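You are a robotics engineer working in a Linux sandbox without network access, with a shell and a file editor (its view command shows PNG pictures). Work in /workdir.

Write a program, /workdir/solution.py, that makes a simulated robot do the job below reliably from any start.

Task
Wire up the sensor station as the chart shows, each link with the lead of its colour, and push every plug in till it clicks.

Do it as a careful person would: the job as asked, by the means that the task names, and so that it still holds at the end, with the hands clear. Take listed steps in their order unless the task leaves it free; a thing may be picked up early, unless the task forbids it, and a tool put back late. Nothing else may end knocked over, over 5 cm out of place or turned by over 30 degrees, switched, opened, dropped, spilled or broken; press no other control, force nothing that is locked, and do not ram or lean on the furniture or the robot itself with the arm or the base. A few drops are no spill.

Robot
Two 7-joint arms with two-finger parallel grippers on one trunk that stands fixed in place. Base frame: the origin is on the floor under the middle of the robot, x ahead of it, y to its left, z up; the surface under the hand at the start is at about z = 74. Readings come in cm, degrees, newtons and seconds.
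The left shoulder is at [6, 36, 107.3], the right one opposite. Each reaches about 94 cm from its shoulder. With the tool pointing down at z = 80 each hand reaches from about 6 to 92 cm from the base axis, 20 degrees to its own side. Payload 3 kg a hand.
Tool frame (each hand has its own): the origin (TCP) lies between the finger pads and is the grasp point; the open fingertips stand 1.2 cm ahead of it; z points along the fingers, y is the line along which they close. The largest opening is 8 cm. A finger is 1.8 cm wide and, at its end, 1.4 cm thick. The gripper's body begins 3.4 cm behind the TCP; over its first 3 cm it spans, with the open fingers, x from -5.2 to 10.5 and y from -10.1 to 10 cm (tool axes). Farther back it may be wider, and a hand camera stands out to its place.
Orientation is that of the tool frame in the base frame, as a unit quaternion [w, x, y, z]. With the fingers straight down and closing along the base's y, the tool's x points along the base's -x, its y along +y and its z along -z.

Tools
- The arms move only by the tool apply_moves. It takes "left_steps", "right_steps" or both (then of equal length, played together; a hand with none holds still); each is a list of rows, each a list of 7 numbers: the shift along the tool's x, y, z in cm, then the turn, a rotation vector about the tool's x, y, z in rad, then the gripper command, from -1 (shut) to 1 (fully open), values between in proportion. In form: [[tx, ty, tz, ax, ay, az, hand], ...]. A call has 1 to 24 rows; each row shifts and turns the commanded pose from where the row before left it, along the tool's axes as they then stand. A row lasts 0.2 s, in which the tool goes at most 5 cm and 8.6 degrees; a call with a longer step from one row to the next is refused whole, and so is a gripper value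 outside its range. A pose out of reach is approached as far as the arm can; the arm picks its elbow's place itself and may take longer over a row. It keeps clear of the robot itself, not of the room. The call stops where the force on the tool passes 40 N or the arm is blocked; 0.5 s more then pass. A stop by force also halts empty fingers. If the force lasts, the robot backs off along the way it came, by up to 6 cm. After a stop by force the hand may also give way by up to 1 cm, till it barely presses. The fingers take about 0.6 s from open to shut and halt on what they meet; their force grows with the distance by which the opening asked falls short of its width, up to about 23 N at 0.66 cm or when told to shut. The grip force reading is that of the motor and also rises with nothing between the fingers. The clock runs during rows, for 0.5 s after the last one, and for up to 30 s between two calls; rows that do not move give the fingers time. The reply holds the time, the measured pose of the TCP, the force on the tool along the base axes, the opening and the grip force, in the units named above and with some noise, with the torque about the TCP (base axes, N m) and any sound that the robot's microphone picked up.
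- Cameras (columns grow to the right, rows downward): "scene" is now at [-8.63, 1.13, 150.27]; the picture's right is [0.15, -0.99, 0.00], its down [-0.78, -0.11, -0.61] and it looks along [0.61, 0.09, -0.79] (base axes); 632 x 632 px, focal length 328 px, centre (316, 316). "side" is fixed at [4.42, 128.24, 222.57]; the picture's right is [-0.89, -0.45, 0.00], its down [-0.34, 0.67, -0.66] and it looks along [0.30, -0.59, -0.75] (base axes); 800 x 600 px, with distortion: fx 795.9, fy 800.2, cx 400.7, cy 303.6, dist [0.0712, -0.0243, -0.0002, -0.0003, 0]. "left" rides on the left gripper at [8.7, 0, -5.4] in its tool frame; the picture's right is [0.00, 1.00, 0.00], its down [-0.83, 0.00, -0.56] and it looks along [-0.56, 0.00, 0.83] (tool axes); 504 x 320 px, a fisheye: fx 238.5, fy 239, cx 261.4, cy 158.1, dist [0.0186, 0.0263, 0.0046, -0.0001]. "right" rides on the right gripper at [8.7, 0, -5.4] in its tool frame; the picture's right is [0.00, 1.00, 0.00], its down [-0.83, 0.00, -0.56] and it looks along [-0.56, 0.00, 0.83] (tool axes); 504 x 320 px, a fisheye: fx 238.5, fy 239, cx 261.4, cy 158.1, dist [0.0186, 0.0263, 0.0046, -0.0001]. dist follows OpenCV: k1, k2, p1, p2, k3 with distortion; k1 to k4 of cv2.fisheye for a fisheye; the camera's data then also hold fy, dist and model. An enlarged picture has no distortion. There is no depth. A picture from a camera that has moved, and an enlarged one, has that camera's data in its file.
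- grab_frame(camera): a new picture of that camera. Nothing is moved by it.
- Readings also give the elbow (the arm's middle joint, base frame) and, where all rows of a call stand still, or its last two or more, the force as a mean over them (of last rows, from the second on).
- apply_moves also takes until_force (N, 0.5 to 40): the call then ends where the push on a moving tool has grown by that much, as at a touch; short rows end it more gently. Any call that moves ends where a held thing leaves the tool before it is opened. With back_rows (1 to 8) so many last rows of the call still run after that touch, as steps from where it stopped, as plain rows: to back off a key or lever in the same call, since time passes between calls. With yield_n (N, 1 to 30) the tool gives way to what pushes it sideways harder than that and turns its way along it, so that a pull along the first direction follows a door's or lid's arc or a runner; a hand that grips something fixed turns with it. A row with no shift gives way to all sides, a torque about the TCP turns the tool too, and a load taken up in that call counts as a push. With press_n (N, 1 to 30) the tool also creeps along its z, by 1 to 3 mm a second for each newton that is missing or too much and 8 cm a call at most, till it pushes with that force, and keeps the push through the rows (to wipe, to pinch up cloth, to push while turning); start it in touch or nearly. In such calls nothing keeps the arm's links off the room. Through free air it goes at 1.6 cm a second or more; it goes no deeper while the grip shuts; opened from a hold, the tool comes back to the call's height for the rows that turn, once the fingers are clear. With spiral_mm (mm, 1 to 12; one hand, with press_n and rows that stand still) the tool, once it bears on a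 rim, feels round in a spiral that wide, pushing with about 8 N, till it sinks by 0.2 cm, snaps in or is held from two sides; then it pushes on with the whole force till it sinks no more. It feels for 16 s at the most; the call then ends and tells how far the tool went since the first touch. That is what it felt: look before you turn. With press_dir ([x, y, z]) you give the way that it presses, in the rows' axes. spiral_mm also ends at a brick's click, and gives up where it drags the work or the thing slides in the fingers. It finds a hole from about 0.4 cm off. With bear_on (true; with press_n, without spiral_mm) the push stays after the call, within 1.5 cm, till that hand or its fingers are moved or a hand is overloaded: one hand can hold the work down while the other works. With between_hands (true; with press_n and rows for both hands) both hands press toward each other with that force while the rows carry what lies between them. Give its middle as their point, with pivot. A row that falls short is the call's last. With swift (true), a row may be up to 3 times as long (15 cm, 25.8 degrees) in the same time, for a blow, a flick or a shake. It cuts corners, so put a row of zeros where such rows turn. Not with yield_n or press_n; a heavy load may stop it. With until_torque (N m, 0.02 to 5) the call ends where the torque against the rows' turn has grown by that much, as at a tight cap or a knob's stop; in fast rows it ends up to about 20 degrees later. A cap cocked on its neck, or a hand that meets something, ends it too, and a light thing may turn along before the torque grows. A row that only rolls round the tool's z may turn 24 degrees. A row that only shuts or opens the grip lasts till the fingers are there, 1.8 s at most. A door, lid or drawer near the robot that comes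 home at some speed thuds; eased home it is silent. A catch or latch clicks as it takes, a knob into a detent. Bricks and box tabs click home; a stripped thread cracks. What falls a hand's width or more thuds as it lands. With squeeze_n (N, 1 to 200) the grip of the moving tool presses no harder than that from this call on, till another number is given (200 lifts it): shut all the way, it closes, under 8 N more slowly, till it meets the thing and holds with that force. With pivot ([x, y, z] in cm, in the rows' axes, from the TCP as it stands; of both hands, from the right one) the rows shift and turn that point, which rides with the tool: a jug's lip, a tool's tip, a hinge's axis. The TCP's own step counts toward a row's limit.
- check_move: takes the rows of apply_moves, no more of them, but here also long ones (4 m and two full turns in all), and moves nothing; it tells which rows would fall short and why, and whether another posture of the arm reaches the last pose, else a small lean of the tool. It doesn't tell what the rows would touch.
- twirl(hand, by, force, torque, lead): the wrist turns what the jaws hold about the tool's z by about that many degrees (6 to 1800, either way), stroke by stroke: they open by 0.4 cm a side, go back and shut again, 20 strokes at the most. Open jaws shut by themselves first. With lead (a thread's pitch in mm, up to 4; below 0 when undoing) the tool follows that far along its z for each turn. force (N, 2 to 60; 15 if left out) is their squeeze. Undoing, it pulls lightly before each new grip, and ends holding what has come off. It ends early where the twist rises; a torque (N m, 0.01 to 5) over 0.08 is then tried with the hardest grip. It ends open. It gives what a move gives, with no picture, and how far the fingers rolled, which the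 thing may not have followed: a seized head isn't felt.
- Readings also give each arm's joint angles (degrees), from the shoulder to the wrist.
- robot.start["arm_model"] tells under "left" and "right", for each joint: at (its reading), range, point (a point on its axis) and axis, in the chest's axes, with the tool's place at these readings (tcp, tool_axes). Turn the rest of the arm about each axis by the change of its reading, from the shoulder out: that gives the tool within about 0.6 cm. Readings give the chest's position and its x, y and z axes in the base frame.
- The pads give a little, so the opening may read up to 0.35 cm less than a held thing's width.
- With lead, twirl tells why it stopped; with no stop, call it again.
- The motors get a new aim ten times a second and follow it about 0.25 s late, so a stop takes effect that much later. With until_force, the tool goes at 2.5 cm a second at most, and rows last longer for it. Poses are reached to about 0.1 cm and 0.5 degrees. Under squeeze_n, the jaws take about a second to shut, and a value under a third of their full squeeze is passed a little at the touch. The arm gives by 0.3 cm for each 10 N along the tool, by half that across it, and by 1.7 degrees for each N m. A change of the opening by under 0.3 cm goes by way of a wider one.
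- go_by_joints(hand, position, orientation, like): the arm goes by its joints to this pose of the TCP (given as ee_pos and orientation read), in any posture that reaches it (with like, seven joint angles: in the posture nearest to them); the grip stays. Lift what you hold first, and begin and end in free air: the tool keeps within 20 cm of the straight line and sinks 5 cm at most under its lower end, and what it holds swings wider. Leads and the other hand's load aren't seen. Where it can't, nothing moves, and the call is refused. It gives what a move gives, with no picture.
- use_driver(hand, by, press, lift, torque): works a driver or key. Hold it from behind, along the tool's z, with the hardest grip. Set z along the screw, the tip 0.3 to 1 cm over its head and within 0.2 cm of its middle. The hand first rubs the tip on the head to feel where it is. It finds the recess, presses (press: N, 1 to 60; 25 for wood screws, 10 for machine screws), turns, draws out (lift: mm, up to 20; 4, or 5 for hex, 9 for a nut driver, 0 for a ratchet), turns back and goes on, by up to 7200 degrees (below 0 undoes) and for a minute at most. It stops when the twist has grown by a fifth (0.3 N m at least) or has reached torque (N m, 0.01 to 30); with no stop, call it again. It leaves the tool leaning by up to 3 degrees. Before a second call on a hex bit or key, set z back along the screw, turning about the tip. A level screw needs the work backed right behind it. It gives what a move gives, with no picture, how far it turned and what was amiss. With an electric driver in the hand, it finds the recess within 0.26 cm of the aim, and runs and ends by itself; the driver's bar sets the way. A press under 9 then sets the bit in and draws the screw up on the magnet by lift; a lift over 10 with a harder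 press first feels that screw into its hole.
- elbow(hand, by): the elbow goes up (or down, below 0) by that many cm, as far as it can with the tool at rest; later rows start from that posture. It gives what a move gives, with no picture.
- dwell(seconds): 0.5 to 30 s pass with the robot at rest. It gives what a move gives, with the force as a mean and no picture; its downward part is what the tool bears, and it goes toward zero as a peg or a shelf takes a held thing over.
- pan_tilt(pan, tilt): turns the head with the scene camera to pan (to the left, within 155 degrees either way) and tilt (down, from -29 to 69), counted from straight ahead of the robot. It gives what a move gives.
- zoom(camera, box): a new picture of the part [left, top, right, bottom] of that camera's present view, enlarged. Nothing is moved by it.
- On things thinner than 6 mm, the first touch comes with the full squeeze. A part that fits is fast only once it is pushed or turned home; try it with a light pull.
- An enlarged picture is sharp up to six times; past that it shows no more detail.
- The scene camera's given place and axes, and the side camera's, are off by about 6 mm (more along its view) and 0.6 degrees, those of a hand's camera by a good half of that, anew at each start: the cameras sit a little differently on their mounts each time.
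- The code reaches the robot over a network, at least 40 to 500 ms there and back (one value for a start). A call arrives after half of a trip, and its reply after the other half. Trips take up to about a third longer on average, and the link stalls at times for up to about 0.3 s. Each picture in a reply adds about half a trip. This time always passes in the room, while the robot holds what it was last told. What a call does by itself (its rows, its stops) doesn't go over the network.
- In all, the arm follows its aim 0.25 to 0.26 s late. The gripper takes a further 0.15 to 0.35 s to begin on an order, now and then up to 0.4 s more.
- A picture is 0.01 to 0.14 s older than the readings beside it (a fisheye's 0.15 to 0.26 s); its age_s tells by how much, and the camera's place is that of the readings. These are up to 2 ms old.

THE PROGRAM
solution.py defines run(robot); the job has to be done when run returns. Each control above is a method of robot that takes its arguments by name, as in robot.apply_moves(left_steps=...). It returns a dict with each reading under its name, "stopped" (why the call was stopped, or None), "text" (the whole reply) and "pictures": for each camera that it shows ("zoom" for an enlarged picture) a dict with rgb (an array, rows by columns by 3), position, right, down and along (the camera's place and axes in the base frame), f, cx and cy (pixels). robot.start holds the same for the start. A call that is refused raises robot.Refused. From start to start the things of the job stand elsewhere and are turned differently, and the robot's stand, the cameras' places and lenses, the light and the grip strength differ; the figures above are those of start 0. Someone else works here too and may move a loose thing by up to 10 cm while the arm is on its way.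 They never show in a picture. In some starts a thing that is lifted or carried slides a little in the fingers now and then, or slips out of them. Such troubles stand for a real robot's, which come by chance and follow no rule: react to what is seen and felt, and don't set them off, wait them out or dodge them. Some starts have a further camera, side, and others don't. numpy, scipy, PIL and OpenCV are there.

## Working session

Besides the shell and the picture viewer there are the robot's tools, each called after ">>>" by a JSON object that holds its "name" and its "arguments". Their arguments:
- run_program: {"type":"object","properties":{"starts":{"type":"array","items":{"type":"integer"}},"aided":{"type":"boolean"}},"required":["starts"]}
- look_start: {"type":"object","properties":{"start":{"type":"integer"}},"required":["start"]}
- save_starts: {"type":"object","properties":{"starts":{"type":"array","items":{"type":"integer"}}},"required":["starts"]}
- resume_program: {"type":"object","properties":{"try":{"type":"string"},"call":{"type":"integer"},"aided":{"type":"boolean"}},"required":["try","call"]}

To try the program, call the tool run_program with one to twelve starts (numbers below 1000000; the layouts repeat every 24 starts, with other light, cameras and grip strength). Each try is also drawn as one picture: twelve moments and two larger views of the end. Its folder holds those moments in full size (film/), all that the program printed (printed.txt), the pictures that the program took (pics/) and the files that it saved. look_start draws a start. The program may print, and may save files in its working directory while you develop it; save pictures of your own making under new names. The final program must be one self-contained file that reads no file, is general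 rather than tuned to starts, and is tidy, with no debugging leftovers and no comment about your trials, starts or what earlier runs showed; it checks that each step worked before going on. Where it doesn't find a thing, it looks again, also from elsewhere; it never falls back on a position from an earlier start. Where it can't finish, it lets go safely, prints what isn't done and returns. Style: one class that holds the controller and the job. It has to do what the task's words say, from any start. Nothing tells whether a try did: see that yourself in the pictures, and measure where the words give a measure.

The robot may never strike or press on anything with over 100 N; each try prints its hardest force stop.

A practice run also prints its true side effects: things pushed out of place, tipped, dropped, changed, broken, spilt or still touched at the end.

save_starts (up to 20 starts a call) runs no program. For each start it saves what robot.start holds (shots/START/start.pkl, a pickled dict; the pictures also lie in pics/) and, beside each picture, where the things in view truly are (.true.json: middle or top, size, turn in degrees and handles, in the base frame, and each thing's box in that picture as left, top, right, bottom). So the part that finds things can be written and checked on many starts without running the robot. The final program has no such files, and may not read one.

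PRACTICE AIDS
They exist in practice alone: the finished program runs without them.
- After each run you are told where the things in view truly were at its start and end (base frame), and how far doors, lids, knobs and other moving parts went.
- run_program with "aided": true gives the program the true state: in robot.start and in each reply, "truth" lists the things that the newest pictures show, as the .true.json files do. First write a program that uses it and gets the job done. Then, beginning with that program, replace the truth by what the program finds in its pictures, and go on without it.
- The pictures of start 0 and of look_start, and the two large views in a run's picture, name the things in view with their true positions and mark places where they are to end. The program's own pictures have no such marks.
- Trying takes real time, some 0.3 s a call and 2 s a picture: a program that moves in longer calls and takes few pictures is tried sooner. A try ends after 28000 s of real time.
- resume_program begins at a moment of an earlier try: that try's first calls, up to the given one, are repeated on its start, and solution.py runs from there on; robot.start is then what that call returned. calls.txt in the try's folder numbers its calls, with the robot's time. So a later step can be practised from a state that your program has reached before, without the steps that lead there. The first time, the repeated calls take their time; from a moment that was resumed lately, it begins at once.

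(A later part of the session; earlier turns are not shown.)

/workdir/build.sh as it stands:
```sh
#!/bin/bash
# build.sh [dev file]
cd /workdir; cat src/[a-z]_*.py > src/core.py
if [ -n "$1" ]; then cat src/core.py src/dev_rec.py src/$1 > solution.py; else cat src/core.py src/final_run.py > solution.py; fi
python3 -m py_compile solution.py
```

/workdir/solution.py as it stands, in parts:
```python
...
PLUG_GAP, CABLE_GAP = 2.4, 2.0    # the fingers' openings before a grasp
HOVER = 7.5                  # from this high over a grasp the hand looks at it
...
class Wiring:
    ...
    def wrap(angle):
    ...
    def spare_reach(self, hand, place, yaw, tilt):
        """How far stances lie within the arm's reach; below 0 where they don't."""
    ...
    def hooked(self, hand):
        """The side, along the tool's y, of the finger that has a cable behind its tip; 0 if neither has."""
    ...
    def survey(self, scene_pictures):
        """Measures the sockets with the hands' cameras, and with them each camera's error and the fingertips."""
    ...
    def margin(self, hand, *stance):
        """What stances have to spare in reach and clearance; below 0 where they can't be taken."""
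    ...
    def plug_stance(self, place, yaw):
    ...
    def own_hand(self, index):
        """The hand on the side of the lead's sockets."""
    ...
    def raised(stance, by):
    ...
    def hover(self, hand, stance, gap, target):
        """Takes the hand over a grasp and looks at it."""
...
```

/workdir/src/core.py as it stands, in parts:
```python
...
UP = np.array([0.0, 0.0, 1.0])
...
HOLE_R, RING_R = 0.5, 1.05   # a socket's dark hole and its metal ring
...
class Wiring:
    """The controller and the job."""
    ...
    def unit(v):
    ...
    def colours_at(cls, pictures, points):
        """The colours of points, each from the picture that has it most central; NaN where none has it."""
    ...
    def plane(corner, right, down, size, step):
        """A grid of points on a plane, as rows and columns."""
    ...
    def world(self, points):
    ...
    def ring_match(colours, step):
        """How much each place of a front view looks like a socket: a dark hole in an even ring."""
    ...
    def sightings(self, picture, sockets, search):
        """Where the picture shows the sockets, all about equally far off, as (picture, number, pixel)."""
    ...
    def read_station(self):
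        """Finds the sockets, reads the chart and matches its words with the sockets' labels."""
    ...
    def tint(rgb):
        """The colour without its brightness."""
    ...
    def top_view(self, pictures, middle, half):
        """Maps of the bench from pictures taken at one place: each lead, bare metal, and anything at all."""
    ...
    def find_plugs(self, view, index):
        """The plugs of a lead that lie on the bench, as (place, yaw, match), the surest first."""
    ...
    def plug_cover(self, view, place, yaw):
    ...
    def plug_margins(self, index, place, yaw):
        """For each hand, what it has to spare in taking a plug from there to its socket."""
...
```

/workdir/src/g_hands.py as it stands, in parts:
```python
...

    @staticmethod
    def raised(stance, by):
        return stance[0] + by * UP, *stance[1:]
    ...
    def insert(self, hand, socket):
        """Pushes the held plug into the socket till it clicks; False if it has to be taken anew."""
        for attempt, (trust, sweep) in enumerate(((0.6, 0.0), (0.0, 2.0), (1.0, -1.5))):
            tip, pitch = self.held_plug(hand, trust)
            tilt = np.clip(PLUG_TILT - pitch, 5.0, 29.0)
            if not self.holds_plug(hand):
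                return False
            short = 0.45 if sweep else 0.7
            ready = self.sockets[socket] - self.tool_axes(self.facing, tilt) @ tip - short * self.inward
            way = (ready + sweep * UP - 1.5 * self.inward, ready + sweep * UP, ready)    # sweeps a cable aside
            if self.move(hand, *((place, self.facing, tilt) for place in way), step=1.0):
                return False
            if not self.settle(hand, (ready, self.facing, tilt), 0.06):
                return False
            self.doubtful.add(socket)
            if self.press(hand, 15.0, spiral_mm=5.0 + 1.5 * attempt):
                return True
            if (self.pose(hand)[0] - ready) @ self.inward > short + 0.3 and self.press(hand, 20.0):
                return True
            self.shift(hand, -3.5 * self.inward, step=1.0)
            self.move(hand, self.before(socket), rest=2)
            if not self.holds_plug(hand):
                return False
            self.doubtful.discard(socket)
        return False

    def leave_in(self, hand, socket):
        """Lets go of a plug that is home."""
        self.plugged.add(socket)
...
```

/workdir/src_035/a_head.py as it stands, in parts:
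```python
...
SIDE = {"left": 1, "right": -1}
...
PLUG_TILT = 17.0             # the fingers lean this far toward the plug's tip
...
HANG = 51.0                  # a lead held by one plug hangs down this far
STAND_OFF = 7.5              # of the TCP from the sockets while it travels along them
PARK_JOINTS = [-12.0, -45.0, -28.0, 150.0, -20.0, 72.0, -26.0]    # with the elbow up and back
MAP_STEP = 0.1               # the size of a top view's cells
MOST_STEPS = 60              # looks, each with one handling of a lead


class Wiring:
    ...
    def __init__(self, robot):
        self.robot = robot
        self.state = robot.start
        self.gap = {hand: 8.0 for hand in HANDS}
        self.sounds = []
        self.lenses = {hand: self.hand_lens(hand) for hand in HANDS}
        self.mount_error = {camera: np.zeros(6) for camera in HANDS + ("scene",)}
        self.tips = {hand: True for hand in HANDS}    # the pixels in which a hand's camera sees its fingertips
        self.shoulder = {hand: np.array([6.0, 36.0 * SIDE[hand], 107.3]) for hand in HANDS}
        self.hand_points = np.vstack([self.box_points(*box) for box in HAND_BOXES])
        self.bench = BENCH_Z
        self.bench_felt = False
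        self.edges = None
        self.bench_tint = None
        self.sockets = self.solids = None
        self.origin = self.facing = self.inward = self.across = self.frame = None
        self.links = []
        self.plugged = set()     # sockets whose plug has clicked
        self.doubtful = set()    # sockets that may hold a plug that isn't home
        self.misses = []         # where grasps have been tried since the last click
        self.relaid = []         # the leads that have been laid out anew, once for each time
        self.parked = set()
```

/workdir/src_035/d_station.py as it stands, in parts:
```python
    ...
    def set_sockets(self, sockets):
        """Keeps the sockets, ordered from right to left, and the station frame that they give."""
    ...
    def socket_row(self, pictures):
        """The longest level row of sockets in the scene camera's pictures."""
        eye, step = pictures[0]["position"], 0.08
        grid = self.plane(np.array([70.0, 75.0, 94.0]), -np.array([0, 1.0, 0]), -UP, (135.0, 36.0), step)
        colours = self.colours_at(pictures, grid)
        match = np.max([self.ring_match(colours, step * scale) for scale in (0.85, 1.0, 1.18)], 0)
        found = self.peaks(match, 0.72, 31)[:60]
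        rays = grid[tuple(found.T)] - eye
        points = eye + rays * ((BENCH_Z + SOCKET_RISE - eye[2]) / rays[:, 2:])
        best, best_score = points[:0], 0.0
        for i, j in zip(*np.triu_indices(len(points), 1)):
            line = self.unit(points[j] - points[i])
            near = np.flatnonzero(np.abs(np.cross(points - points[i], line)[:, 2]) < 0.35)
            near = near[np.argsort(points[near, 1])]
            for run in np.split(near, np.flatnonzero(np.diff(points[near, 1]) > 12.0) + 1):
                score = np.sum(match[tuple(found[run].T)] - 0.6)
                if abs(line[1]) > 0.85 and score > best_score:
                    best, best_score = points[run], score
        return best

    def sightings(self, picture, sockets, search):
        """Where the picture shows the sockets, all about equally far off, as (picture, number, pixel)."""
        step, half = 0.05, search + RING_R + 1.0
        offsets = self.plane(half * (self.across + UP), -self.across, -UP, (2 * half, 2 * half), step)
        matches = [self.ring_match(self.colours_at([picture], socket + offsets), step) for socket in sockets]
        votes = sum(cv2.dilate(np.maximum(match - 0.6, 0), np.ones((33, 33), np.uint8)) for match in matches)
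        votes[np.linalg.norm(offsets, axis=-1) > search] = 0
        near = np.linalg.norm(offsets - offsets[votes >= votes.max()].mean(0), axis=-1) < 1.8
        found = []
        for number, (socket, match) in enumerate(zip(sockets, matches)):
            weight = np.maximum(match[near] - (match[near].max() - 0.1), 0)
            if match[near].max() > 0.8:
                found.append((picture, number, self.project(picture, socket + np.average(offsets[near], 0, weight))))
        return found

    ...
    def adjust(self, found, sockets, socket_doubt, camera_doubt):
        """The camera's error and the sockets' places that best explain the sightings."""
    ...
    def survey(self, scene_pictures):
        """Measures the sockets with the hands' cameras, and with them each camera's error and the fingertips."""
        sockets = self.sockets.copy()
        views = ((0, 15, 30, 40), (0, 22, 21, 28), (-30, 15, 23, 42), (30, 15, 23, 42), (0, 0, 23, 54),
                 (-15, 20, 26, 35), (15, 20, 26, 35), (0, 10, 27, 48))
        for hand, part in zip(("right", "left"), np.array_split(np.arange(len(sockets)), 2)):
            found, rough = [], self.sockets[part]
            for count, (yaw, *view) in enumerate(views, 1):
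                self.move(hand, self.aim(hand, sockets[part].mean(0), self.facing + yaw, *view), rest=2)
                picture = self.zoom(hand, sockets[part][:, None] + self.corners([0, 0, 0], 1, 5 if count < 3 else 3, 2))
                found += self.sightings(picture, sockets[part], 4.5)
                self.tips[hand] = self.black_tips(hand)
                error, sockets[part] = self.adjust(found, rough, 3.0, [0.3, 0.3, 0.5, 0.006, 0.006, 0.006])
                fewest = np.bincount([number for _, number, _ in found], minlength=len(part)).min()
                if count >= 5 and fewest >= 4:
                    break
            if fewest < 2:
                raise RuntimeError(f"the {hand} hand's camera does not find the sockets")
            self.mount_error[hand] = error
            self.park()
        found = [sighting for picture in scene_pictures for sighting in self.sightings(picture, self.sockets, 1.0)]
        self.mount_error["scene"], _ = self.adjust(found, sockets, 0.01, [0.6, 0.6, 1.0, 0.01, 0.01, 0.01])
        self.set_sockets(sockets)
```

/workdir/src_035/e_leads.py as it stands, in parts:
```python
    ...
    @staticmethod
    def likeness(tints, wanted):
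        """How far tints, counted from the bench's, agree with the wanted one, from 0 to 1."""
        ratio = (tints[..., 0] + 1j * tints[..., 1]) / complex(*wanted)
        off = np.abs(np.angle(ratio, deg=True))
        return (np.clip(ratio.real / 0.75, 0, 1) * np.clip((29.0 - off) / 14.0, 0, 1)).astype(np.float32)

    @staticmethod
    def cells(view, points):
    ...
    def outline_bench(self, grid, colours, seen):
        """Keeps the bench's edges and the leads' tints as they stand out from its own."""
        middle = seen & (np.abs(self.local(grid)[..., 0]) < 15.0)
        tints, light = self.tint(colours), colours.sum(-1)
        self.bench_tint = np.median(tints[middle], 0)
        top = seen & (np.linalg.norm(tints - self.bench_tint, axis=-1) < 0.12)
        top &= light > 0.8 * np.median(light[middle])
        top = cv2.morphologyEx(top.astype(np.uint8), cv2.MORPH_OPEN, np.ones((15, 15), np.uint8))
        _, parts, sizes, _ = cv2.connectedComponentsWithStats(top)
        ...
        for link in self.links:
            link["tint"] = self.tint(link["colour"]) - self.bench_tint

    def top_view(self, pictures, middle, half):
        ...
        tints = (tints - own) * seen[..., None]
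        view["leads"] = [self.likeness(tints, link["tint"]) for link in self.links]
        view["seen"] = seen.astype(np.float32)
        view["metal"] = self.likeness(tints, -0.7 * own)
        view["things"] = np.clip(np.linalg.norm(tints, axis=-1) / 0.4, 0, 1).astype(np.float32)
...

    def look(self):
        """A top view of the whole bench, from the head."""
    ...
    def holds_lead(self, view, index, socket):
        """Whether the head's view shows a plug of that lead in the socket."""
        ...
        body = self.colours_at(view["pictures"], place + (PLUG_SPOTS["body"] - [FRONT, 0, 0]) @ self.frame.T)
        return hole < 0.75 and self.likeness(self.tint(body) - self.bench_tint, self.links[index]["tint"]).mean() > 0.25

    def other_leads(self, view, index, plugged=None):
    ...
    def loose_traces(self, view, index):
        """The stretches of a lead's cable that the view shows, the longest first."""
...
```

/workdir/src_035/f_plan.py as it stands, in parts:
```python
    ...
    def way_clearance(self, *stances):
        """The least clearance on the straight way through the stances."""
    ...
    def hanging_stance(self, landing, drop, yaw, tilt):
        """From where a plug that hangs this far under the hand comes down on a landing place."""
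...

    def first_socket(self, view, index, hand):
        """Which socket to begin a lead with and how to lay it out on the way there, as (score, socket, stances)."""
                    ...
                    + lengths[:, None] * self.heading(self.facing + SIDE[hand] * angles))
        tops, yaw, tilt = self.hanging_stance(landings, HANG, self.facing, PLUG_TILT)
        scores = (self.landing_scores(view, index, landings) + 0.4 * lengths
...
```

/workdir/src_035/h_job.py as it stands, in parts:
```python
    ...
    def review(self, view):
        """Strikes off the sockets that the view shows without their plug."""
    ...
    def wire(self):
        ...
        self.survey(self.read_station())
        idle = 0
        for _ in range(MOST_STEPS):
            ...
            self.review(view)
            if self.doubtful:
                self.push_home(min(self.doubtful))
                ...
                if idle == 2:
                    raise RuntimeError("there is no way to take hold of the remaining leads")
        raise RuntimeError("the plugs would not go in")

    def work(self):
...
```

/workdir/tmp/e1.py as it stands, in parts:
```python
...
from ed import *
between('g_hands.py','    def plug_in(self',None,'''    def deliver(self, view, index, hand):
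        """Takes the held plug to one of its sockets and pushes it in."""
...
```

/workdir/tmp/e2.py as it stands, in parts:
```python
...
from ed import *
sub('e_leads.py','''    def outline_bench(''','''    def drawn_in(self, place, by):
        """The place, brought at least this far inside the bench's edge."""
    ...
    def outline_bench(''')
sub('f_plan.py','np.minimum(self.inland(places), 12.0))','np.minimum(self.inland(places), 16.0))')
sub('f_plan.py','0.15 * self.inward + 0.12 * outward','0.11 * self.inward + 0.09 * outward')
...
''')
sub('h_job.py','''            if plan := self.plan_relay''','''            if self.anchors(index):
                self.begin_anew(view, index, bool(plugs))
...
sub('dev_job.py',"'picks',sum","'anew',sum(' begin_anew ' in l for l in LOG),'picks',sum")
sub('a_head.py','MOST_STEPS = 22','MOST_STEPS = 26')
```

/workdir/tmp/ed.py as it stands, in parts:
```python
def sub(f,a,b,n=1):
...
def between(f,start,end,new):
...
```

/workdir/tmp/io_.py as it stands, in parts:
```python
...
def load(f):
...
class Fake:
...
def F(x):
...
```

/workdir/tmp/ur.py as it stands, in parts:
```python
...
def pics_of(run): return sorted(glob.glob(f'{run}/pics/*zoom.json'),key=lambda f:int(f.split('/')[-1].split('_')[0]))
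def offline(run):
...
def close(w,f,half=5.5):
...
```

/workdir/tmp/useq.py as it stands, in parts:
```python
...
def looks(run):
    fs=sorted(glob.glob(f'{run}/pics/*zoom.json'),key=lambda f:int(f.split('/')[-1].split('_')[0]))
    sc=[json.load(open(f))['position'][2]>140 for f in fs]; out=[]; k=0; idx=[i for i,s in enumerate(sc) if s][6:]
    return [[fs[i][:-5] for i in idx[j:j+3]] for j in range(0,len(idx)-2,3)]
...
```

```bash
cd /workdir && cat > tmp/fin.py <<'E'
import sys; sys.path[:0]=['src','tmp']
from ur import *
from useq import looks
ims=[]
for run in sorted(glob.glob(f'runs/{sys.argv[1]}_*')):
    fs=pics_of(run); P=np.array([json.load(open(f))['position'] for f in fs])
    seq=''.join('L' if p[2]>140 else 'h' if p[2]<82 else 'c' if p[2]<90 else 'o' for p in P).replace('LLL','|'); print(run[-4:],seq[seq.index('|',3):][:150])
    w=offline(run); pics=[load(f) for f in looks(run)[-1]]; chart=load(fs[3][:-5])
    g=w.plane(w.world([3,28,83]),-w.across,w.unit(-.75*w.inward-.66*UP),(56,21),.105)
    im=np.nan_to_num(w.colours_at(pics,g)).astype(np.uint8)
    g=w.plane(w.world([33,28,107]),-w.across,w.unit(-.55*w.inward-.83*UP),(56,29),.105)
    ch=cv2.resize(np.nan_to_num(w.colours_at([chart],g)).astype(np.uint8),(im.shape[1],150),interpolation=cv2.INTER_AREA)
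    im=np.vstack([ch,im])[...,::-1].copy(); cv2.putText(im,run[-4:],(4,16),0,.5,(0,255,255),1); ims.append(im)
cv2.imwrite(sys.argv[2],np.vstack([np.hstack(ims[i:i+3]) for i in range(0,12,3)]))
E
python3 tmp/fin.py 036 tmp/a.png; python3 tmp/fin.py 035 tmp/b.png
```

```text
9610 |c|ch|h|ch|ch|ch|ch|ch|ch|ch|
9611 |c|ch|ch|c|ch|ch|c|c|ch|h|ch|ch|ch|
9612 |c|c|c|c|ch|c|h|h|c|ch|h|ch|ch|h|h|h|h|ch|h|h|h|c|c|ch|ch|ch|
9613 |c|ch|ch|c|c|c|ch|ch|c|c|ch|ch|c|c|ch|h|h|h|h|h|h|h|h|h|h|h|h|h|h|h|h|h|h|h|h|h|h|h|h|h|h|h|h|h|h|h|h|h|h|h|h|h|h|h|h|h|h|h|h|h
9614 |c|ch|ch|c|cch|ch|ch|ch|ch|ch|
9615 |c|ch|ch|c|ch|ch|c|c|c|c|ch|ch|c|ch|h|ch|
9616 |c|c|c|ch|ch|c|ch|ch|ch|ch|ch|ch|
9617 |ch|ch|c|ch|ch|ch|ch|c|c|c|c|c|c|c|c|c|c|c|c|c|c|c|c|c|c|c|c|c|c|c|c|c|c|c|c|c|c|c|c|c|c|c|c|c|c|c|c|c|c|c|c|c|c|c|c|c|c|c|c|c
9618 |c|ch|ch|c|c|ch|h|h|ch|ch|c|ch|ch|ch|
9619 |c|ch|c|h|ch|ch|ch|c|ch|ch|c|c|ch|ch|
7221 |c|ch|ch|c|ch|ch|c|ch|ch|c|ch|ch|
7222 |c|ch|ch|c|c|ch|ch|c|ch|c|h|ch|ch|ch|
9600 |c|ch|ch|c|ch|ch|c|ch|ch|c|ch|ch|
9601 |c|ch|ch|ch|ch|c|ch|ch|ch|ch|
9602 |c|c|ch|ch|c|ch|ch|c|ch|ch|c|ch|ch|
9603 |c|c|c|ch|h|ch|c|ch|h|ch|c|ch|h|h|ch|ch|ch|
9604 |c|ch|ch|ch|ch|c|ch|ch|ch|ch|
9605 |c|ch|ch|c|ch|ch|c|ch|ch|c|c|ch|ch|
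9606 |c|c|ch|ch|c|ch|h|ch|ch|h|h|h|h|h|ch|ch|ch|ch|
9607 |ch|ch|c|ch|ch|c|ch|h|h|c|ch|h|ch|h|h|ch|
9608 |c|ch|h|ch|c|ch|ch|c|c|c|c|c|ch|ch|ch|ch|
9609 |ch|ch|c|ch|ch|ch|ch|c|ch|ch|
Traceback (most recent call last):
  File "/workdir/tmp/fin.py", line 7, in <module>
    seq=''.join('L' if p[2]>140 else 'h' if p[2]<82 else 'c' if p[2]<90 else 'o' for p in P).replace('LLL','|'); print(run[-4:],seq[seq.index('|',3):][:150])
                                                                                                                                    ~~~~~~~~~^^^^^^^
ValueError: substring not found
```

View /workdir/tmp/a.png

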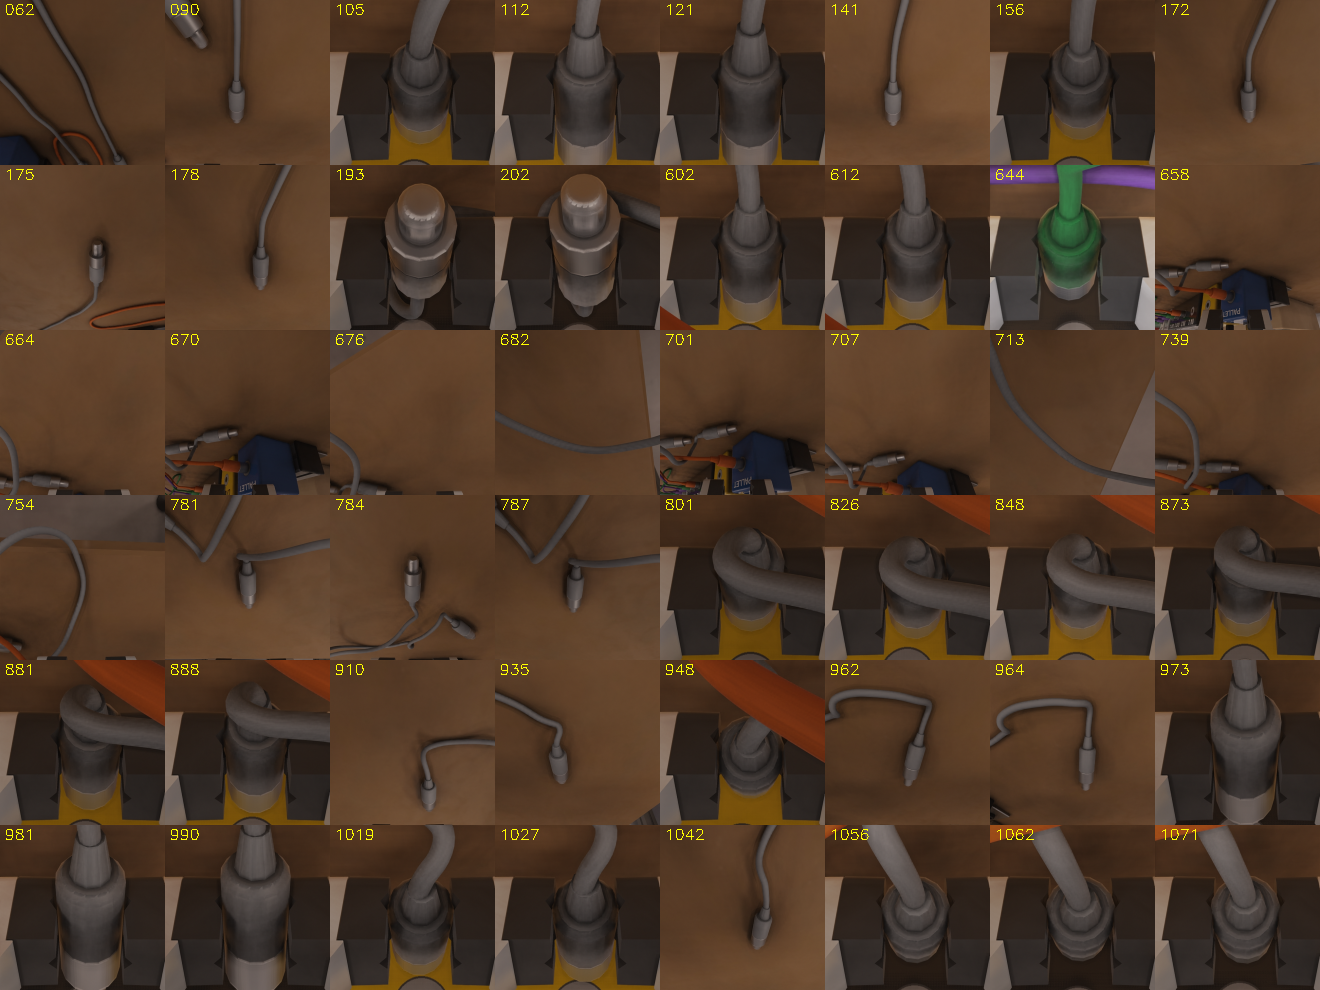

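```bash
cd /workdir && python3 - <<'E'
import sys; sys.path[:0]=['src','tmp']
from ur import *
from useq import looks
rows=[]
def tile(fs):
    ims=[]
    for f in fs:
        im=cv2.resize(cv2.imread(f[:-5]+'.png'),(200,200),interpolation=cv2.INTER_AREA); cv2.putText(im,f.split('/')[-1][:-10],(4,14),0,.5,(0,255,255),1); ims.append(im)
    return np.hstack(ims)
fs=pics_of('runs/036_start9620'); print(len(fs)); rows.append(tile(fs[-8:]))
for s,side,yc,ns in((9613,'R',15,(11,12,13,14,15,16,17,40)),(9617,'L',20,(0,4,5,6,7,8,12,50))):
    run=f'runs/036_start{s}'; L=looks(run); ims=[]
    for n in ns:
        g=Wiring.plane(np.array([94,yc+{'L':60,'R':-10}[side],74.2]),np.array([0,-1.,0]),np.array([-1.,0,0]),(50,50),0.25)
        im=np.nan_to_num(Wiring.colours_at([load(f) for f in L[n]],g)).astype(np.uint8)[...,::-1].copy(); cv2.putText(im,f'{n}',(4,16),0,.5,(0,255,255),1); ims.append(im)
    rows.append(np.hstack(ims))
fs=[f for f in pics_of(run) if json.load(open(f))['position'][2]<90 and int(f.split('/')[-1].split('_')[0])>50]; rows.append(tile(fs[13:21]))
cv2.imwrite('tmp/a.png',np.vstack(rows))
E
```

```text
19
```

View /workdir/tmp/a.png

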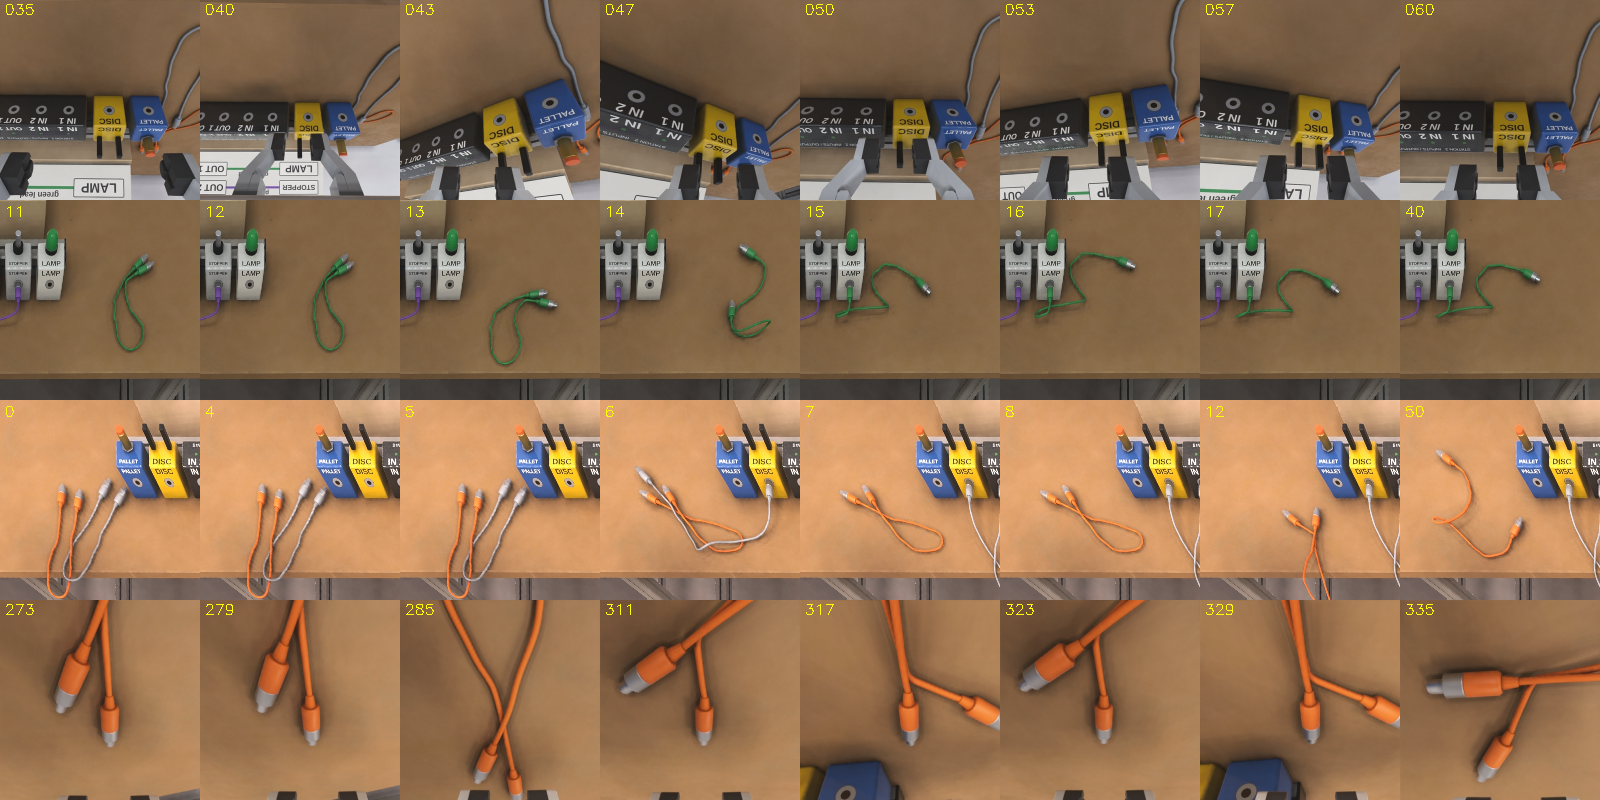

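```bash
cd /workdir && python3 - <<'E'
import sys; sys.path[:0]=['src','tmp']
from ur import *
from useq import looks
run='runs/036_start9617'; w=offline(run)
print([(l['sockets'],l['colour'],l['tint']) for l in w.links],w.bench_tint)
for n in(273,311,317,335):
    v,mid=close(w,f'{run}/pics/{n}_zoom'); P=w.find_plugs(v,0); rgb=v['pictures'][0]['rgb'].astype(np.float32); t=w.tint(rgb); own=np.median(t.reshape(-1,2),0); d=t-own; m=(d[...,0]>.2)
    print(n,F(P),'own',own,'orange',np.median(d[m],0),'max like',v['leads'][0].max())
print('-- tint angle of each lead from the chart, and as the hand sees it')
for r in sorted(glob.glob('runs/03[56]_*')):
    if r.endswith('9620'): continue
    x=offline(r); print(r[-4:],[(int(np.angle(complex(*l['tint']),deg=True)),round(float(np.hypot(*l['tint'])),2)) for l in x.links],x.links[0]['colour'].round())
run='runs/036_start9613'; w=offline(run); w.plugged={0,1,2,4,5,6,7}
for n in(15,16,17,18,19,20,30,40):
    v=w.top_view([dict(load(f),**{'free side':-UP}) for f in looks(run)[n]],w.world([2,0,0]),(29.,68.))
    print(n,[(F(p),w.plug_margins(3,*p[:2]),round(float(w.plug_cover(v,*p[:2])),2)) for p in w.find_plugs(v,3)])
E
```

```text
[([7, 4], array([254.78, 170.1 ,  86.71], dtype=float32), array([ 0.08, -0.27], dtype=float32)), ([6, 5], array([224.78, 212.63, 213.38], dtype=float32), array([-0.25,  0.37], dtype=float32)), ([1, 2], array([183.26, 121.4 , 217.64], dtype=float32), array([0.08, 0.92], dtype=float32)), ([0, 3], array([106.65, 195.93, 119.08], dtype=float32), array([-0.88, -0.11], dtype=float32))] [ 0.31 -0.36]
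273 () own [ 0.28 -0.35] orange [ 0.39 -0.36] max like 0.8429963
311 () own [ 0.28 -0.34] orange [ 0.42 -0.35] max like 0.5224943
317 () own [ 0.29 -0.36] orange [ 0.39 -0.39] max like 1.0
335 () own [ 0.29 -0.34] orange [ 0.4  -0.33] max like 0.5746565
-- tint angle of each lead from the chart, and as the hand sees it
7221 [(-47, 0.41), (126, 0.44), (84, 0.95), (-171, 0.92)] [206. 114.  57.]
7222 [(-53, 0.41), (125, 0.44), (83, 0.94), (-172, 0.93)] [213. 126.  63.]
9600 [(-49, 0.42), (126, 0.44), (83, 0.95), (-172, 0.93)] [200. 126.  67.]
9601 [(-45, 0.4), (126, 0.45), (84, 0.93), (-172, 0.93)] [204. 119.  62.]
9602 [(-48, 0.35), (125, 0.45), (85, 0.91), (-173, 0.9)] [172. 109.  58.]
9603 [(-52, 0.35), (126, 0.43), (85, 0.9), (-173, 0.89)] [236. 157.  87.]
9604 [(-47, 0.39), (125, 0.46), (84, 0.94), (-172, 0.93)] [209. 120.  60.]
9605 [(-52, 0.38), (125, 0.45), (83, 0.96), (-172, 0.91)] [209. 125.  61.]
9606 [(-44, 0.44), (126, 0.45), (85, 0.93), (-171, 0.96)] [196. 112.  56.]
9607 [(-49, 0.38), (125, 0.45), (83, 0.95), (-172, 0.91)] [194. 117.  60.]
9608 [(-47, 0.41), (125, 0.44), (84, 0.94), (-172, 0.92)] [202. 115.  57.]
9609 [(-45, 0.4), (125, 0.45), (83, 0.97), (-172, 0.93)] [185. 107.  53.]
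9610 [(-45, 0.39), (125, 0.45), (84, 0.95), (-172, 0.92)] [197. 119.  64.]
9611 [(-45, 0.43), (126, 0.44), (84, 0.94), (-171, 0.91)] [208. 114.  57.]
9612 [(-47, 0.39), (125, 0.45), (84, 0.94), (-172, 0.91)] [228. 139.  72.]
9613 [(-43, 0.38), (126, 0.45), (85, 0.91), (-171, 0.91)] [200. 117.  60.]
9614 [(-43, 0.4), (125, 0.45), (84, 0.93), (-171, 0.93)] [216. 127.  64.]
9615 [(-49, 0.33), (125, 0.44), (84, 0.92), (-173, 0.92)] [204. 133.  74.]
9616 [(-47, 0.39), (125, 0.45), (84, 0.94), (-172, 0.9)] [201. 122.  63.]
9617 [(-73, 0.28), (124, 0.45), (84, 0.92), (-172, 0.89)] [255. 170.  87.]
9618 [(-49, 0.42), (126, 0.44), (83, 0.94), (-171, 0.95)] [200. 124.  66.]
9619 [(-49, 0.35), (124, 0.45), (84, 0.93), (-172, 0.9)] [208. 132.  68.]
9623 [(-46, 0.39), (125, 0.45), (84, 0.93), (-172, 0.92)] [212. 121.  61.]
15 [('([72.1 -25.4 74.8] -136.18 0.97)', array([-13.02,  -8.69]), 0.09)]
16 [('([77.8 -25.9 74.8] -112.64 0.97)', array([-15.17,  -4.03]), 0.08)]
17 [('([72.1 -27.3 74.8] -127.20 0.96)', array([-13.22,  -6.73]), 0.06)]
18 [('([76.9 -25.3 74.8] -115.74 0.98)', array([-14.4 ,  -4.74]), 0.07)]
19 [('([80.0 -27.5 74.8] -102.43 0.99)', array([-16.87,  -1.77]), 0.05)]
20 [('([75.0 -27.1 74.8] -119.20 0.99)', array([-14.42,  -5.18]), 0.04)]
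30 [('([74.1 -27.9 74.8] -120.86 0.97)', array([-14.39,  -5.4 ]), 0.08)]
40 [('([74.7 -27.2 74.8] -117.06 0.97)', array([-14.02,  -4.77]), 0.07)]
```

```bash
cd /workdir && cat > tmp/sv.py <<'E'
import sys; sys.path[:0]=['src','tmp']
from ur import *
def station(run):
    fs=pics_of(run); s=int(run.split('start')[-1]); w=Wiring(Fake(s)); it=iter(fs)
    w.park=lambda:None; w.turn_head=lambda *a:None
    w.zoom=lambda c,p:dict(load(next(it)[:-5]),**{'free side':-UP})
    sp=w.read_station(); H=[]
    for f in it:
        p=load(f[:-5])
        if p['position'][2]>140: break
        H.append(p)
    return w,sp,H
E
python3 - <<'E'
import sys; sys.path[:0]=['src','tmp']
from sv import *
w,sp,H=station('runs/036_start9620'); print(w.sockets[[0,3,4,7]])
for k,p in enumerate(H):
    part=w.sockets[:4] if k<len(H)-8 else w.sockets[4:]
    step,half=.05,4.5+RING_R+1; off=w.plane(half*(w.across+UP),-w.across,-UP,(2*half,2*half),step); out=[]
    for s in part:
        m=w.ring_match(w.colours_at([p],s+off),step); m[np.linalg.norm(off,axis=-1)>2.4]=0; i=np.unravel_index(m.argmax(),m.shape); out.append(f'{m.max():.2f}{F(off[i][1:])}')
    print(k,*out,[n for _,n,_ in w.sightings(p,part,4.5)])
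E
```

```text
[[ 66.31 -11.66  78.  ]
 [ 66.23   8.45  78.  ]
 [ 66.16  13.54  78.  ]
 [ 66.08  33.73  78.  ]]
0 0.85[-0.0 2.1] 0.85[-0.6 2.2] 0.45[-1.1 2.1] 0.33[1.4 -0.7] [0, 1]
1 0.82[0.1 1.5] 0.81[-0.6 1.5] 0.67[-1.4 1.6] 0.34[0.9 -1.2] [0, 1]
2 0.44[-0.4 2.3] 0.53[-1.5 0.9] 0.43[-2.0 0.4] 0.31[0.6 0.4] []
3 0.41[2.1 1.1] 0.39[-2.3 -0.6] 0.31[1.6 0.3] 0.33[1.4 0.3] []
4 0.39[-0.8 0.3] 0.37[-1.7 0.5] 0.32[1.0 1.4] 0.32[-0.5 1.4] []
5 0.73[0.3 2.3] 0.73[-0.2 2.3] 0.63[-0.9 2.2] 0.46[0.0 -0.6] []
6 0.64[0.5 1.4] 0.63[-0.1 1.4] 0.74[-1.0 1.4] 0.50[1.5 1.2] []
7 0.33[-0.0 -0.1] 0.33[-0.1 -0.1] 0.40[1.9 -0.8] 0.46[0.8 -0.1] []
8 0.30[-0.7 -0.2] 0.40[0.7 -0.1] 0.41[0.7 0.3] 0.44[-2.2 -0.2] []
9 0.32[-2.1 0.7] 0.39[2.2 0.8] 0.40[1.6 1.7] 0.44[-0.9 0.7] []
10 0.68[1.0 2.0] 0.68[0.4 2.0] 0.76[-0.4 2.0] 0.59[-1.2 2.0] []
11 0.66[-0.2 2.0] 0.67[-0.8 2.0] 0.45[-1.5 1.8] 0.50[0.4 2.3] []
12 0.30[2.3 0.0] 0.39[2.1 0.2] 0.40[1.9 1.4] 0.47[-0.3 0.1] []
```

```bash
cd /workdir && python3 - <<'E'
import sys; sys.path[:0]=['tmp']
from ed import *
# colours that the camera clips
between('e_leads.py','    def likeness(','    @staticmethod\n    def cells','''    def likeness(tints, wanted):
        """How far tints, counted from the bench's, agree with the nearest of the wanted ones, from 0 to 1."""
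        ratios = np.array([(tints[..., 0] + 1j * tints[..., 1]) / complex(*tint) for tint in wanted])
        off = np.abs(np.angle(ratios, deg=True))
        return (np.clip(ratios.real / 0.75, 0, 1) * np.clip((29.0 - off) / 14.0, 0, 1)).max(0).astype(np.float32)

''')
sub('e_leads.py','''            link["tint"] = self.tint(link["colour"]) - self.bench_tint
''','''            gains = np.where(link["colour"] > 250.0, [[1.0], [1.15], [1.3]], 1.0)    # a full channel may be cut off
            link["tints"] = self.tint(link["colour"] * np.unique(gains, axis=0)) - self.bench_tint
''')
sub('e_leads.py','self.likeness(tints, link["tint"])','self.likeness(tints, link["tints"])')
sub('e_leads.py','self.likeness(tints, -0.7 * own)','self.likeness(tints, [-0.7 * own])')
sub('e_leads.py','''        return hole < 0.75 and self.likeness(self.tint(body) - self.bench_tint, self.links[index]["tint"]).mean() > 0.25
''','''        coloured = self.likeness(self.tint(body) - self.bench_tint, self.links[index]["tints"]).mean()
        return hole < 0.75 and coloured > 0.25
''')
# sockets at another distance
sub('d_station.py','''    @staticmethod
    def peaks(''','''    def rings(self, colours, step, doubt):
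        """The same for sockets whose distance, and so their size in the view, is in doubt by this share."""
        return np.max([self.ring_match(colours, step * (1.0 + doubt) ** power) for power in (-1, 0, 1)], 0)

    @staticmethod
    def peaks(''')
sub('d_station.py','''        colours = self.colours_at(pictures, grid)
        match = np.max([self.ring_match(colours, step * scale) for scale in (0.85, 1.0, 1.18)], 0)
''','''        match = self.rings(self.colours_at(pictures, grid), step, 0.18)
''')
sub('d_station.py','[self.ring_match(self.colours_at([picture], socket + offsets), step) for','[self.rings(self.colours_at([picture], socket + offsets), step, 0.12) for')
sub('d_station.py','found, rough = [], self.sockets[part]','found, rough = [], sockets[part]')
sub('d_station.py','''            self.mount_error[hand] = error
''','''            self.mount_error[hand] = error
            sockets[part[-1] + 1:] += np.mean(sockets[part] - rough, 0)
''')
# another turn of the hand at each new try
sub('a_head.py','MOST_STEPS = 60              # looks, each with one handling of a lead\n','PATIENCE = 20                # so many handlings of the leads in a row may bring no further plug home\n')
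sub('a_head.py','STAND_OFF = 7.5 ','TURNS = (0.0, 35.0, -25.0, 55.0, 20.0)    # of the hand toward the middle, at each further try to lay out a loose end\nSTAND_OFF = 7.5 ')
sub('a_head.py','''        self.parked = set()
''','''        self.redrawn = []        # the sockets whose plug has been drawn out again, once for each time
        self.parked = set()
''')
sub('f_plan.py','def first_socket(self, view, index, hand):','def first_socket(self, view, index, hand, turn=0.0):')
sub('f_plan.py','self.hanging_stance(landings, HANG, self.facing, PLUG_TILT)','self.hanging_stance(landings, HANG, self.facing - SIDE[hand] * turn, PLUG_TILT)')
sub('g_hands.py','''            self.doubtful.discard(socket)
            _, socket, lay = self.first_socket(view, index, hand)
''','''            self.doubtful.discard(socket)
            turn = TURNS[self.redrawn.count(socket) % len(TURNS)]
            self.redrawn.append(socket)
            _, socket, lay = self.first_socket(view, index, hand, turn)
''')
between('h_job.py','        idle = 0','            if self.doubtful:','''        idle, counts = 0, [0]
        while len(counts) - np.argmax(counts) <= PATIENCE:
            view = self.look()
            self.review(view)
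''')
sub('h_job.py','''remaining leads")
''','''remaining leads")
            counts.append(len(self.plugged))
''')
E
./build.sh; awk 'length>120{print FILENAME": "FNR}' solution.py; grep -n '"tint"\|MOST_STEPS' solution.py; sed -n '/def wire/,/would not go/p' solution.py
cat > tmp/chk1.py <<'E'
import sys; sys.path[:0]=['src','tmp']
from sv import *
V=np.array([-23,-15.5,-7.8,-2.6,2.6,7.8,15.5,23])
for run in sorted(glob.glob('runs/03[56]_*')):
    w,sp,H=station(run); S=w.sockets.copy(); r0=S.copy(); yc=S[:,1].mean(); N=[]
    firsts=[i for i,p in enumerate(H) if i>=5 and p['position'][1]>yc+8]; groups=[H[:firsts[0]],H[firsts[0]:]]
    for G,part in zip(groups,np.array_split(np.arange(8),2)):
        found,rough=[],S[part]
        for p in G:
            found+=w.sightings(p,S[part],4.5); e,S[part]=w.adjust(found,rough,3.,[.3,.3,.5,.006,.006,.006])
        S[part[-1]+1:]+=np.mean(S[part]-rough,0); N+=list(np.bincount([n for _,n,_ in found],minlength=4))
    T=np.c_[0*V+(74.05 if S[0,0]>72 else 69.05),V+5*round(S[:,1].mean()/5),0*V+78]
    print(run[-4:],len(H),''.join(map(str,N)),'rough',F((r0-T).mean(0)),'worst',np.abs(S-T).max(0))
E
cat > tmp/chk2.py <<'E'
import sys; sys.path[:0]=['src','tmp']
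from ur import *
from useq import looks
run='runs/036_start9617'; w=offline(run); print(w.links[0]['tints'],w.links[1]['tints'])
for n in(273,311,317,335):
    v,mid=close(w,f'{run}/pics/{n}_zoom'); print(n,F(w.find_plugs(v,0)))
for n in(0,7,50):
    v=w.top_view([dict(load(f),**{'free side':-UP}) for f in looks(run)[n]],w.world([2,0,0]),(29.,68.)); print(n,F(w.find_plugs(v,0)),[len(t) for t in w.loose_traces(v,0)],[bool(w.holds_lead(v,i,s)) for i in range(4) for s in w.links[i]['sockets']])
for run in('runs/036_start9613','runs/035_start9602','runs/035_start9601'):
  w=offline(run); w.set_sockets(w.sockets*[0,1,1]+[74.05 if '9602' in run else 69.05,0,0]); v=w.top_view([dict(load(f),**{'free side':-UP}) for f in looks(run)[-1]],w.world([2,0,0]),(29.,68.))
  for i,h in((3,'right'),(0,'left')):
    w.plugged=set(range(8))-set(w.links[i]['sockets']); o=[]
    for t in TURNS:
        _,s,lay=w.first_socket(v,i,h,t); o.append(f"{s}{F(lay[0][0][:2])} r{w.spare_reach(h,*lay[0]):.1f} c{w.way_clearance(*lay):.1f}")
    print(h,*o)
E
python3 tmp/chk1.py > tmp/o1.txt 2>&1 & python3 tmp/chk2.py; wait; cat tmp/o1.txt
```

```text
    def wire(self):
        """Looks and takes one step after another till every plug has clicked and is seen in its socket."""
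        self.survey(self.read_station())
        idle, counts = 0, [0]
        while len(counts) - np.argmax(counts) <= PATIENCE:
            view = self.look()
            self.review(view)
            if self.doubtful:
                self.push_home(min(self.doubtful))
            elif len(self.plugged) == len(self.sockets):
                return
            elif not (self.step(view) or any(self.step(other) for other in self.looks_from_hands())):
                self.misses.clear()
                idle += 1
                if idle == 2:
                    raise RuntimeError("there is no way to take hold of the remaining leads")
            counts.append(len(self.plugged))
        raise RuntimeError("the plugs would not go in")
[[ 0.08 -0.27]
 [ 0.22 -0.27]
 [ 0.34 -0.27]] [[-0.25  0.37]]
273 (([68.2 65.7 74.8] 62.23 0.99) ([68.7 61.1 74.8] 33.60 0.98))
311 (([63.0 55.6 74.8] 53.77 0.99) ([62.8 49.7 74.8] -5.95 0.98))
317 (([62.6 50.2 74.8] -5.58 0.96))
335 (([63.1 49.7 74.8] -6.27 0.98) ([63.3 55.6 74.8] 52.84 0.94))
0 (([69.5 64.2 74.8] -6.60 0.99) ([68.1 60.1 74.8] -9.50 0.99)) [23] [False, False, False, False, False, False, False, False]
7 (([69.1 66.8 74.8] 60.84 0.94) ([69.4 62.1 74.8] 32.83 0.93)) [53, 53] [False, False, True, True, True, True, True, True]
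50 (([61.4 50.7 74.7] -25.10 0.98) ([78.8 68.0 74.8] 52.68 0.94)) [30, 27] [False, False, True, True, True, True, True, True]
right 0[86.5 -38.0] r3.3 c1.9 0[86.5 -38.0] r0.6 c1.9 0[86.5 -38.0] r2.2 c1.9 0[80.7 -39.9] r1.5 c1.9 0[86.5 -38.0] r2.4 c1.9
left 7[80.1 69.1] r1.6 c1.9 7[72.8 69.6] r0.6 c1.9 7[81.8 68.6] r1.5 c1.9 4[74.7 55.3] r1.4 c0.2 7[76.5 69.6] r1.2 c1.9
right 0[88.6 -36.5] r1.5 c1.9 0[85.1 -37.5] r1.9 c1.9 0[86.8 -37.0] r1.8 c1.9 0[81.5 -38.0] r1.2 c1.9 0[86.8 -37.0] r2.1 c1.9
left 7[81.5 68.8] r0.6 c1.9 4[81.9 54.5] r0.6 c0.2 7[81.5 68.8] r1.7 c1.9 4[75.2 54.3] r1.4 c0.2 7[77.8 68.8] r0.6 c1.9
right 0[85.2 -50.9] r3.0 c1.9 0[81.8 -52.1] r1.4 c1.9 0[85.2 -50.9] r2.8 c1.9 0[76.5 -53.1] r0.9 c1.9 0[85.2 -50.9] r1.3 c1.9
left 7[85.2 51.3] r2.9 c1.8 7[81.8 52.5] r1.3 c1.8 7[85.2 51.3] r2.7 c1.8 7[76.5 53.5] r0.8 c1.8 7[85.2 51.3] r1.2 c1.8
7221 10 55555555 rough [0.8 0.5 0.0] worst [0.15 0.17 0.07]
7222 10 55555555 rough [-0.3 -0.8 0.0] worst [0.06 0.16 0.16]
9600 10 55555555 rough [0.6 -0.3 0.0] worst [0.18 0.14 0.07]
9601 10 55555555 rough [-0.8 0.2 0.0] worst [0.26 0.15 0.03]
9602 10 55555555 rough [0.3 0.4 0.0] worst [0.27 0.15 0.18]
9603 10 55555555 rough [1.0 -0.3 -0.0] worst [0.17 0.19 0.08]
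9604 10 55555555 rough [-0.7 -0.6 0.0] worst [0.2  0.06 0.1 ]
9605 10 55555555 rough [-0.2 -0.2 0.0] worst [0.19 0.15 0.09]
9606 10 55555555 rough [0.2 -0.5 0.0] worst [0.16 0.11 0.05]
9607 10 55555555 rough [-0.3 -0.5 0.0] worst [0.18 0.15 0.12]
9608 10 55555555 rough [-1.7 0.2 0.0] worst [0.15 0.19 0.07]
9609 10 55555555 rough [-1.1 0.3 0.0] worst [0.15 0.17 0.12]
9610 10 55555555 rough [-1.4 -0.9 0.0] worst [0.23 0.12 0.09]
9611 10 55555555 rough [-0.6 -0.9 0.0] worst [0.16 0.35 0.14]
9612 10 55555555 rough [0.6 0.1 0.0] worst [0.15 0.13 0.08]
9613 10 55555555 rough [-0.1 1.1 0.0] worst [0.27 0.14 0.12]
9614 10 55555555 rough [-1.8 -1.7 0.0] worst [0.15 0.1  0.13]
9615 10 55555555 rough [1.9 -1.1 0.0] worst [0.2  0.21 0.11]
9616 10 55555555 rough [0.3 0.8 0.0] worst [0.22 0.15 0.04]
9617 10 55555555 rough [0.3 0.4 0.0] worst [0.11 0.14 0.05]
9618 10 55555555 rough [-0.6 0.2 0.0] worst [0.23 0.1  0.14]
9619 10 55555555 rough [-1.0 0.5 0.0] worst [0.19 0.12 0.05]
9620 13 55558888 rough [-2.9 1.0 0.0] worst [0.14 0.14 0.25]
9623 10 55555555 rough [0.4 0.1 0.0] worst [0.18 0.05 0.07]
```

```bash
cd /workdir && cp solution.py solution_037.bak && cp -r src src_037 && cat > src/dev_see.py <<'E'

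def run(robot):
    w=Wiring(robot); out=[]
    try:
        w.survey(w.read_station()); S=w.sockets; V=np.array([-23,-15.5,-7.8,-2.6,2.6,7.8,15.5,23])
        T=np.c_[0*V+(74.05 if S[0,0]>72 else 69.05),V+5*round(S[:,1].mean()/5),0*V+78]
        out.append(f"{[l['sockets'] for l in w.links]==[[7,4],[6,5],[1,2],[0,3]]} err{np.abs(S-T).max():.2f} R{w.links[0]['colour'][0]:.0f}")
        v=w.look(); out.append('held%d'%sum(w.holds_lead(v,i,s) for i in range(4) for s in w.links[i]['sockets']))
        for i in range(4):
            P=w.find_plugs(v,i); h=w.own_hand(i); o=' '.join(f'{p[2]:.2f}' for p in P)
            for p in P:
                if w.margin(h,*w.raised(w.plug_stance(*p[:2]),HOVER))>1:
                    c=w.hover(h,w.plug_stance(*p[:2]),PLUG_GAP,p[0]); Q=[q for q in w.find_plugs(c,i) if np.linalg.norm(q[0]-p[0])<1.5]
                    o+=' close '+(f'{Q[0][2]:.2f}/{w.wrap(Q[0][1]-p[1]):.0f}' if Q else 'NONE')+(' HOOK' if w.hooked(h) else ''); break
            out.append(o)
    except Exception as e: out.append('EXC '+repr(e))
    print(' | '.join(out))
E
./build.sh dev_see.py
```

```text
(no output)
```

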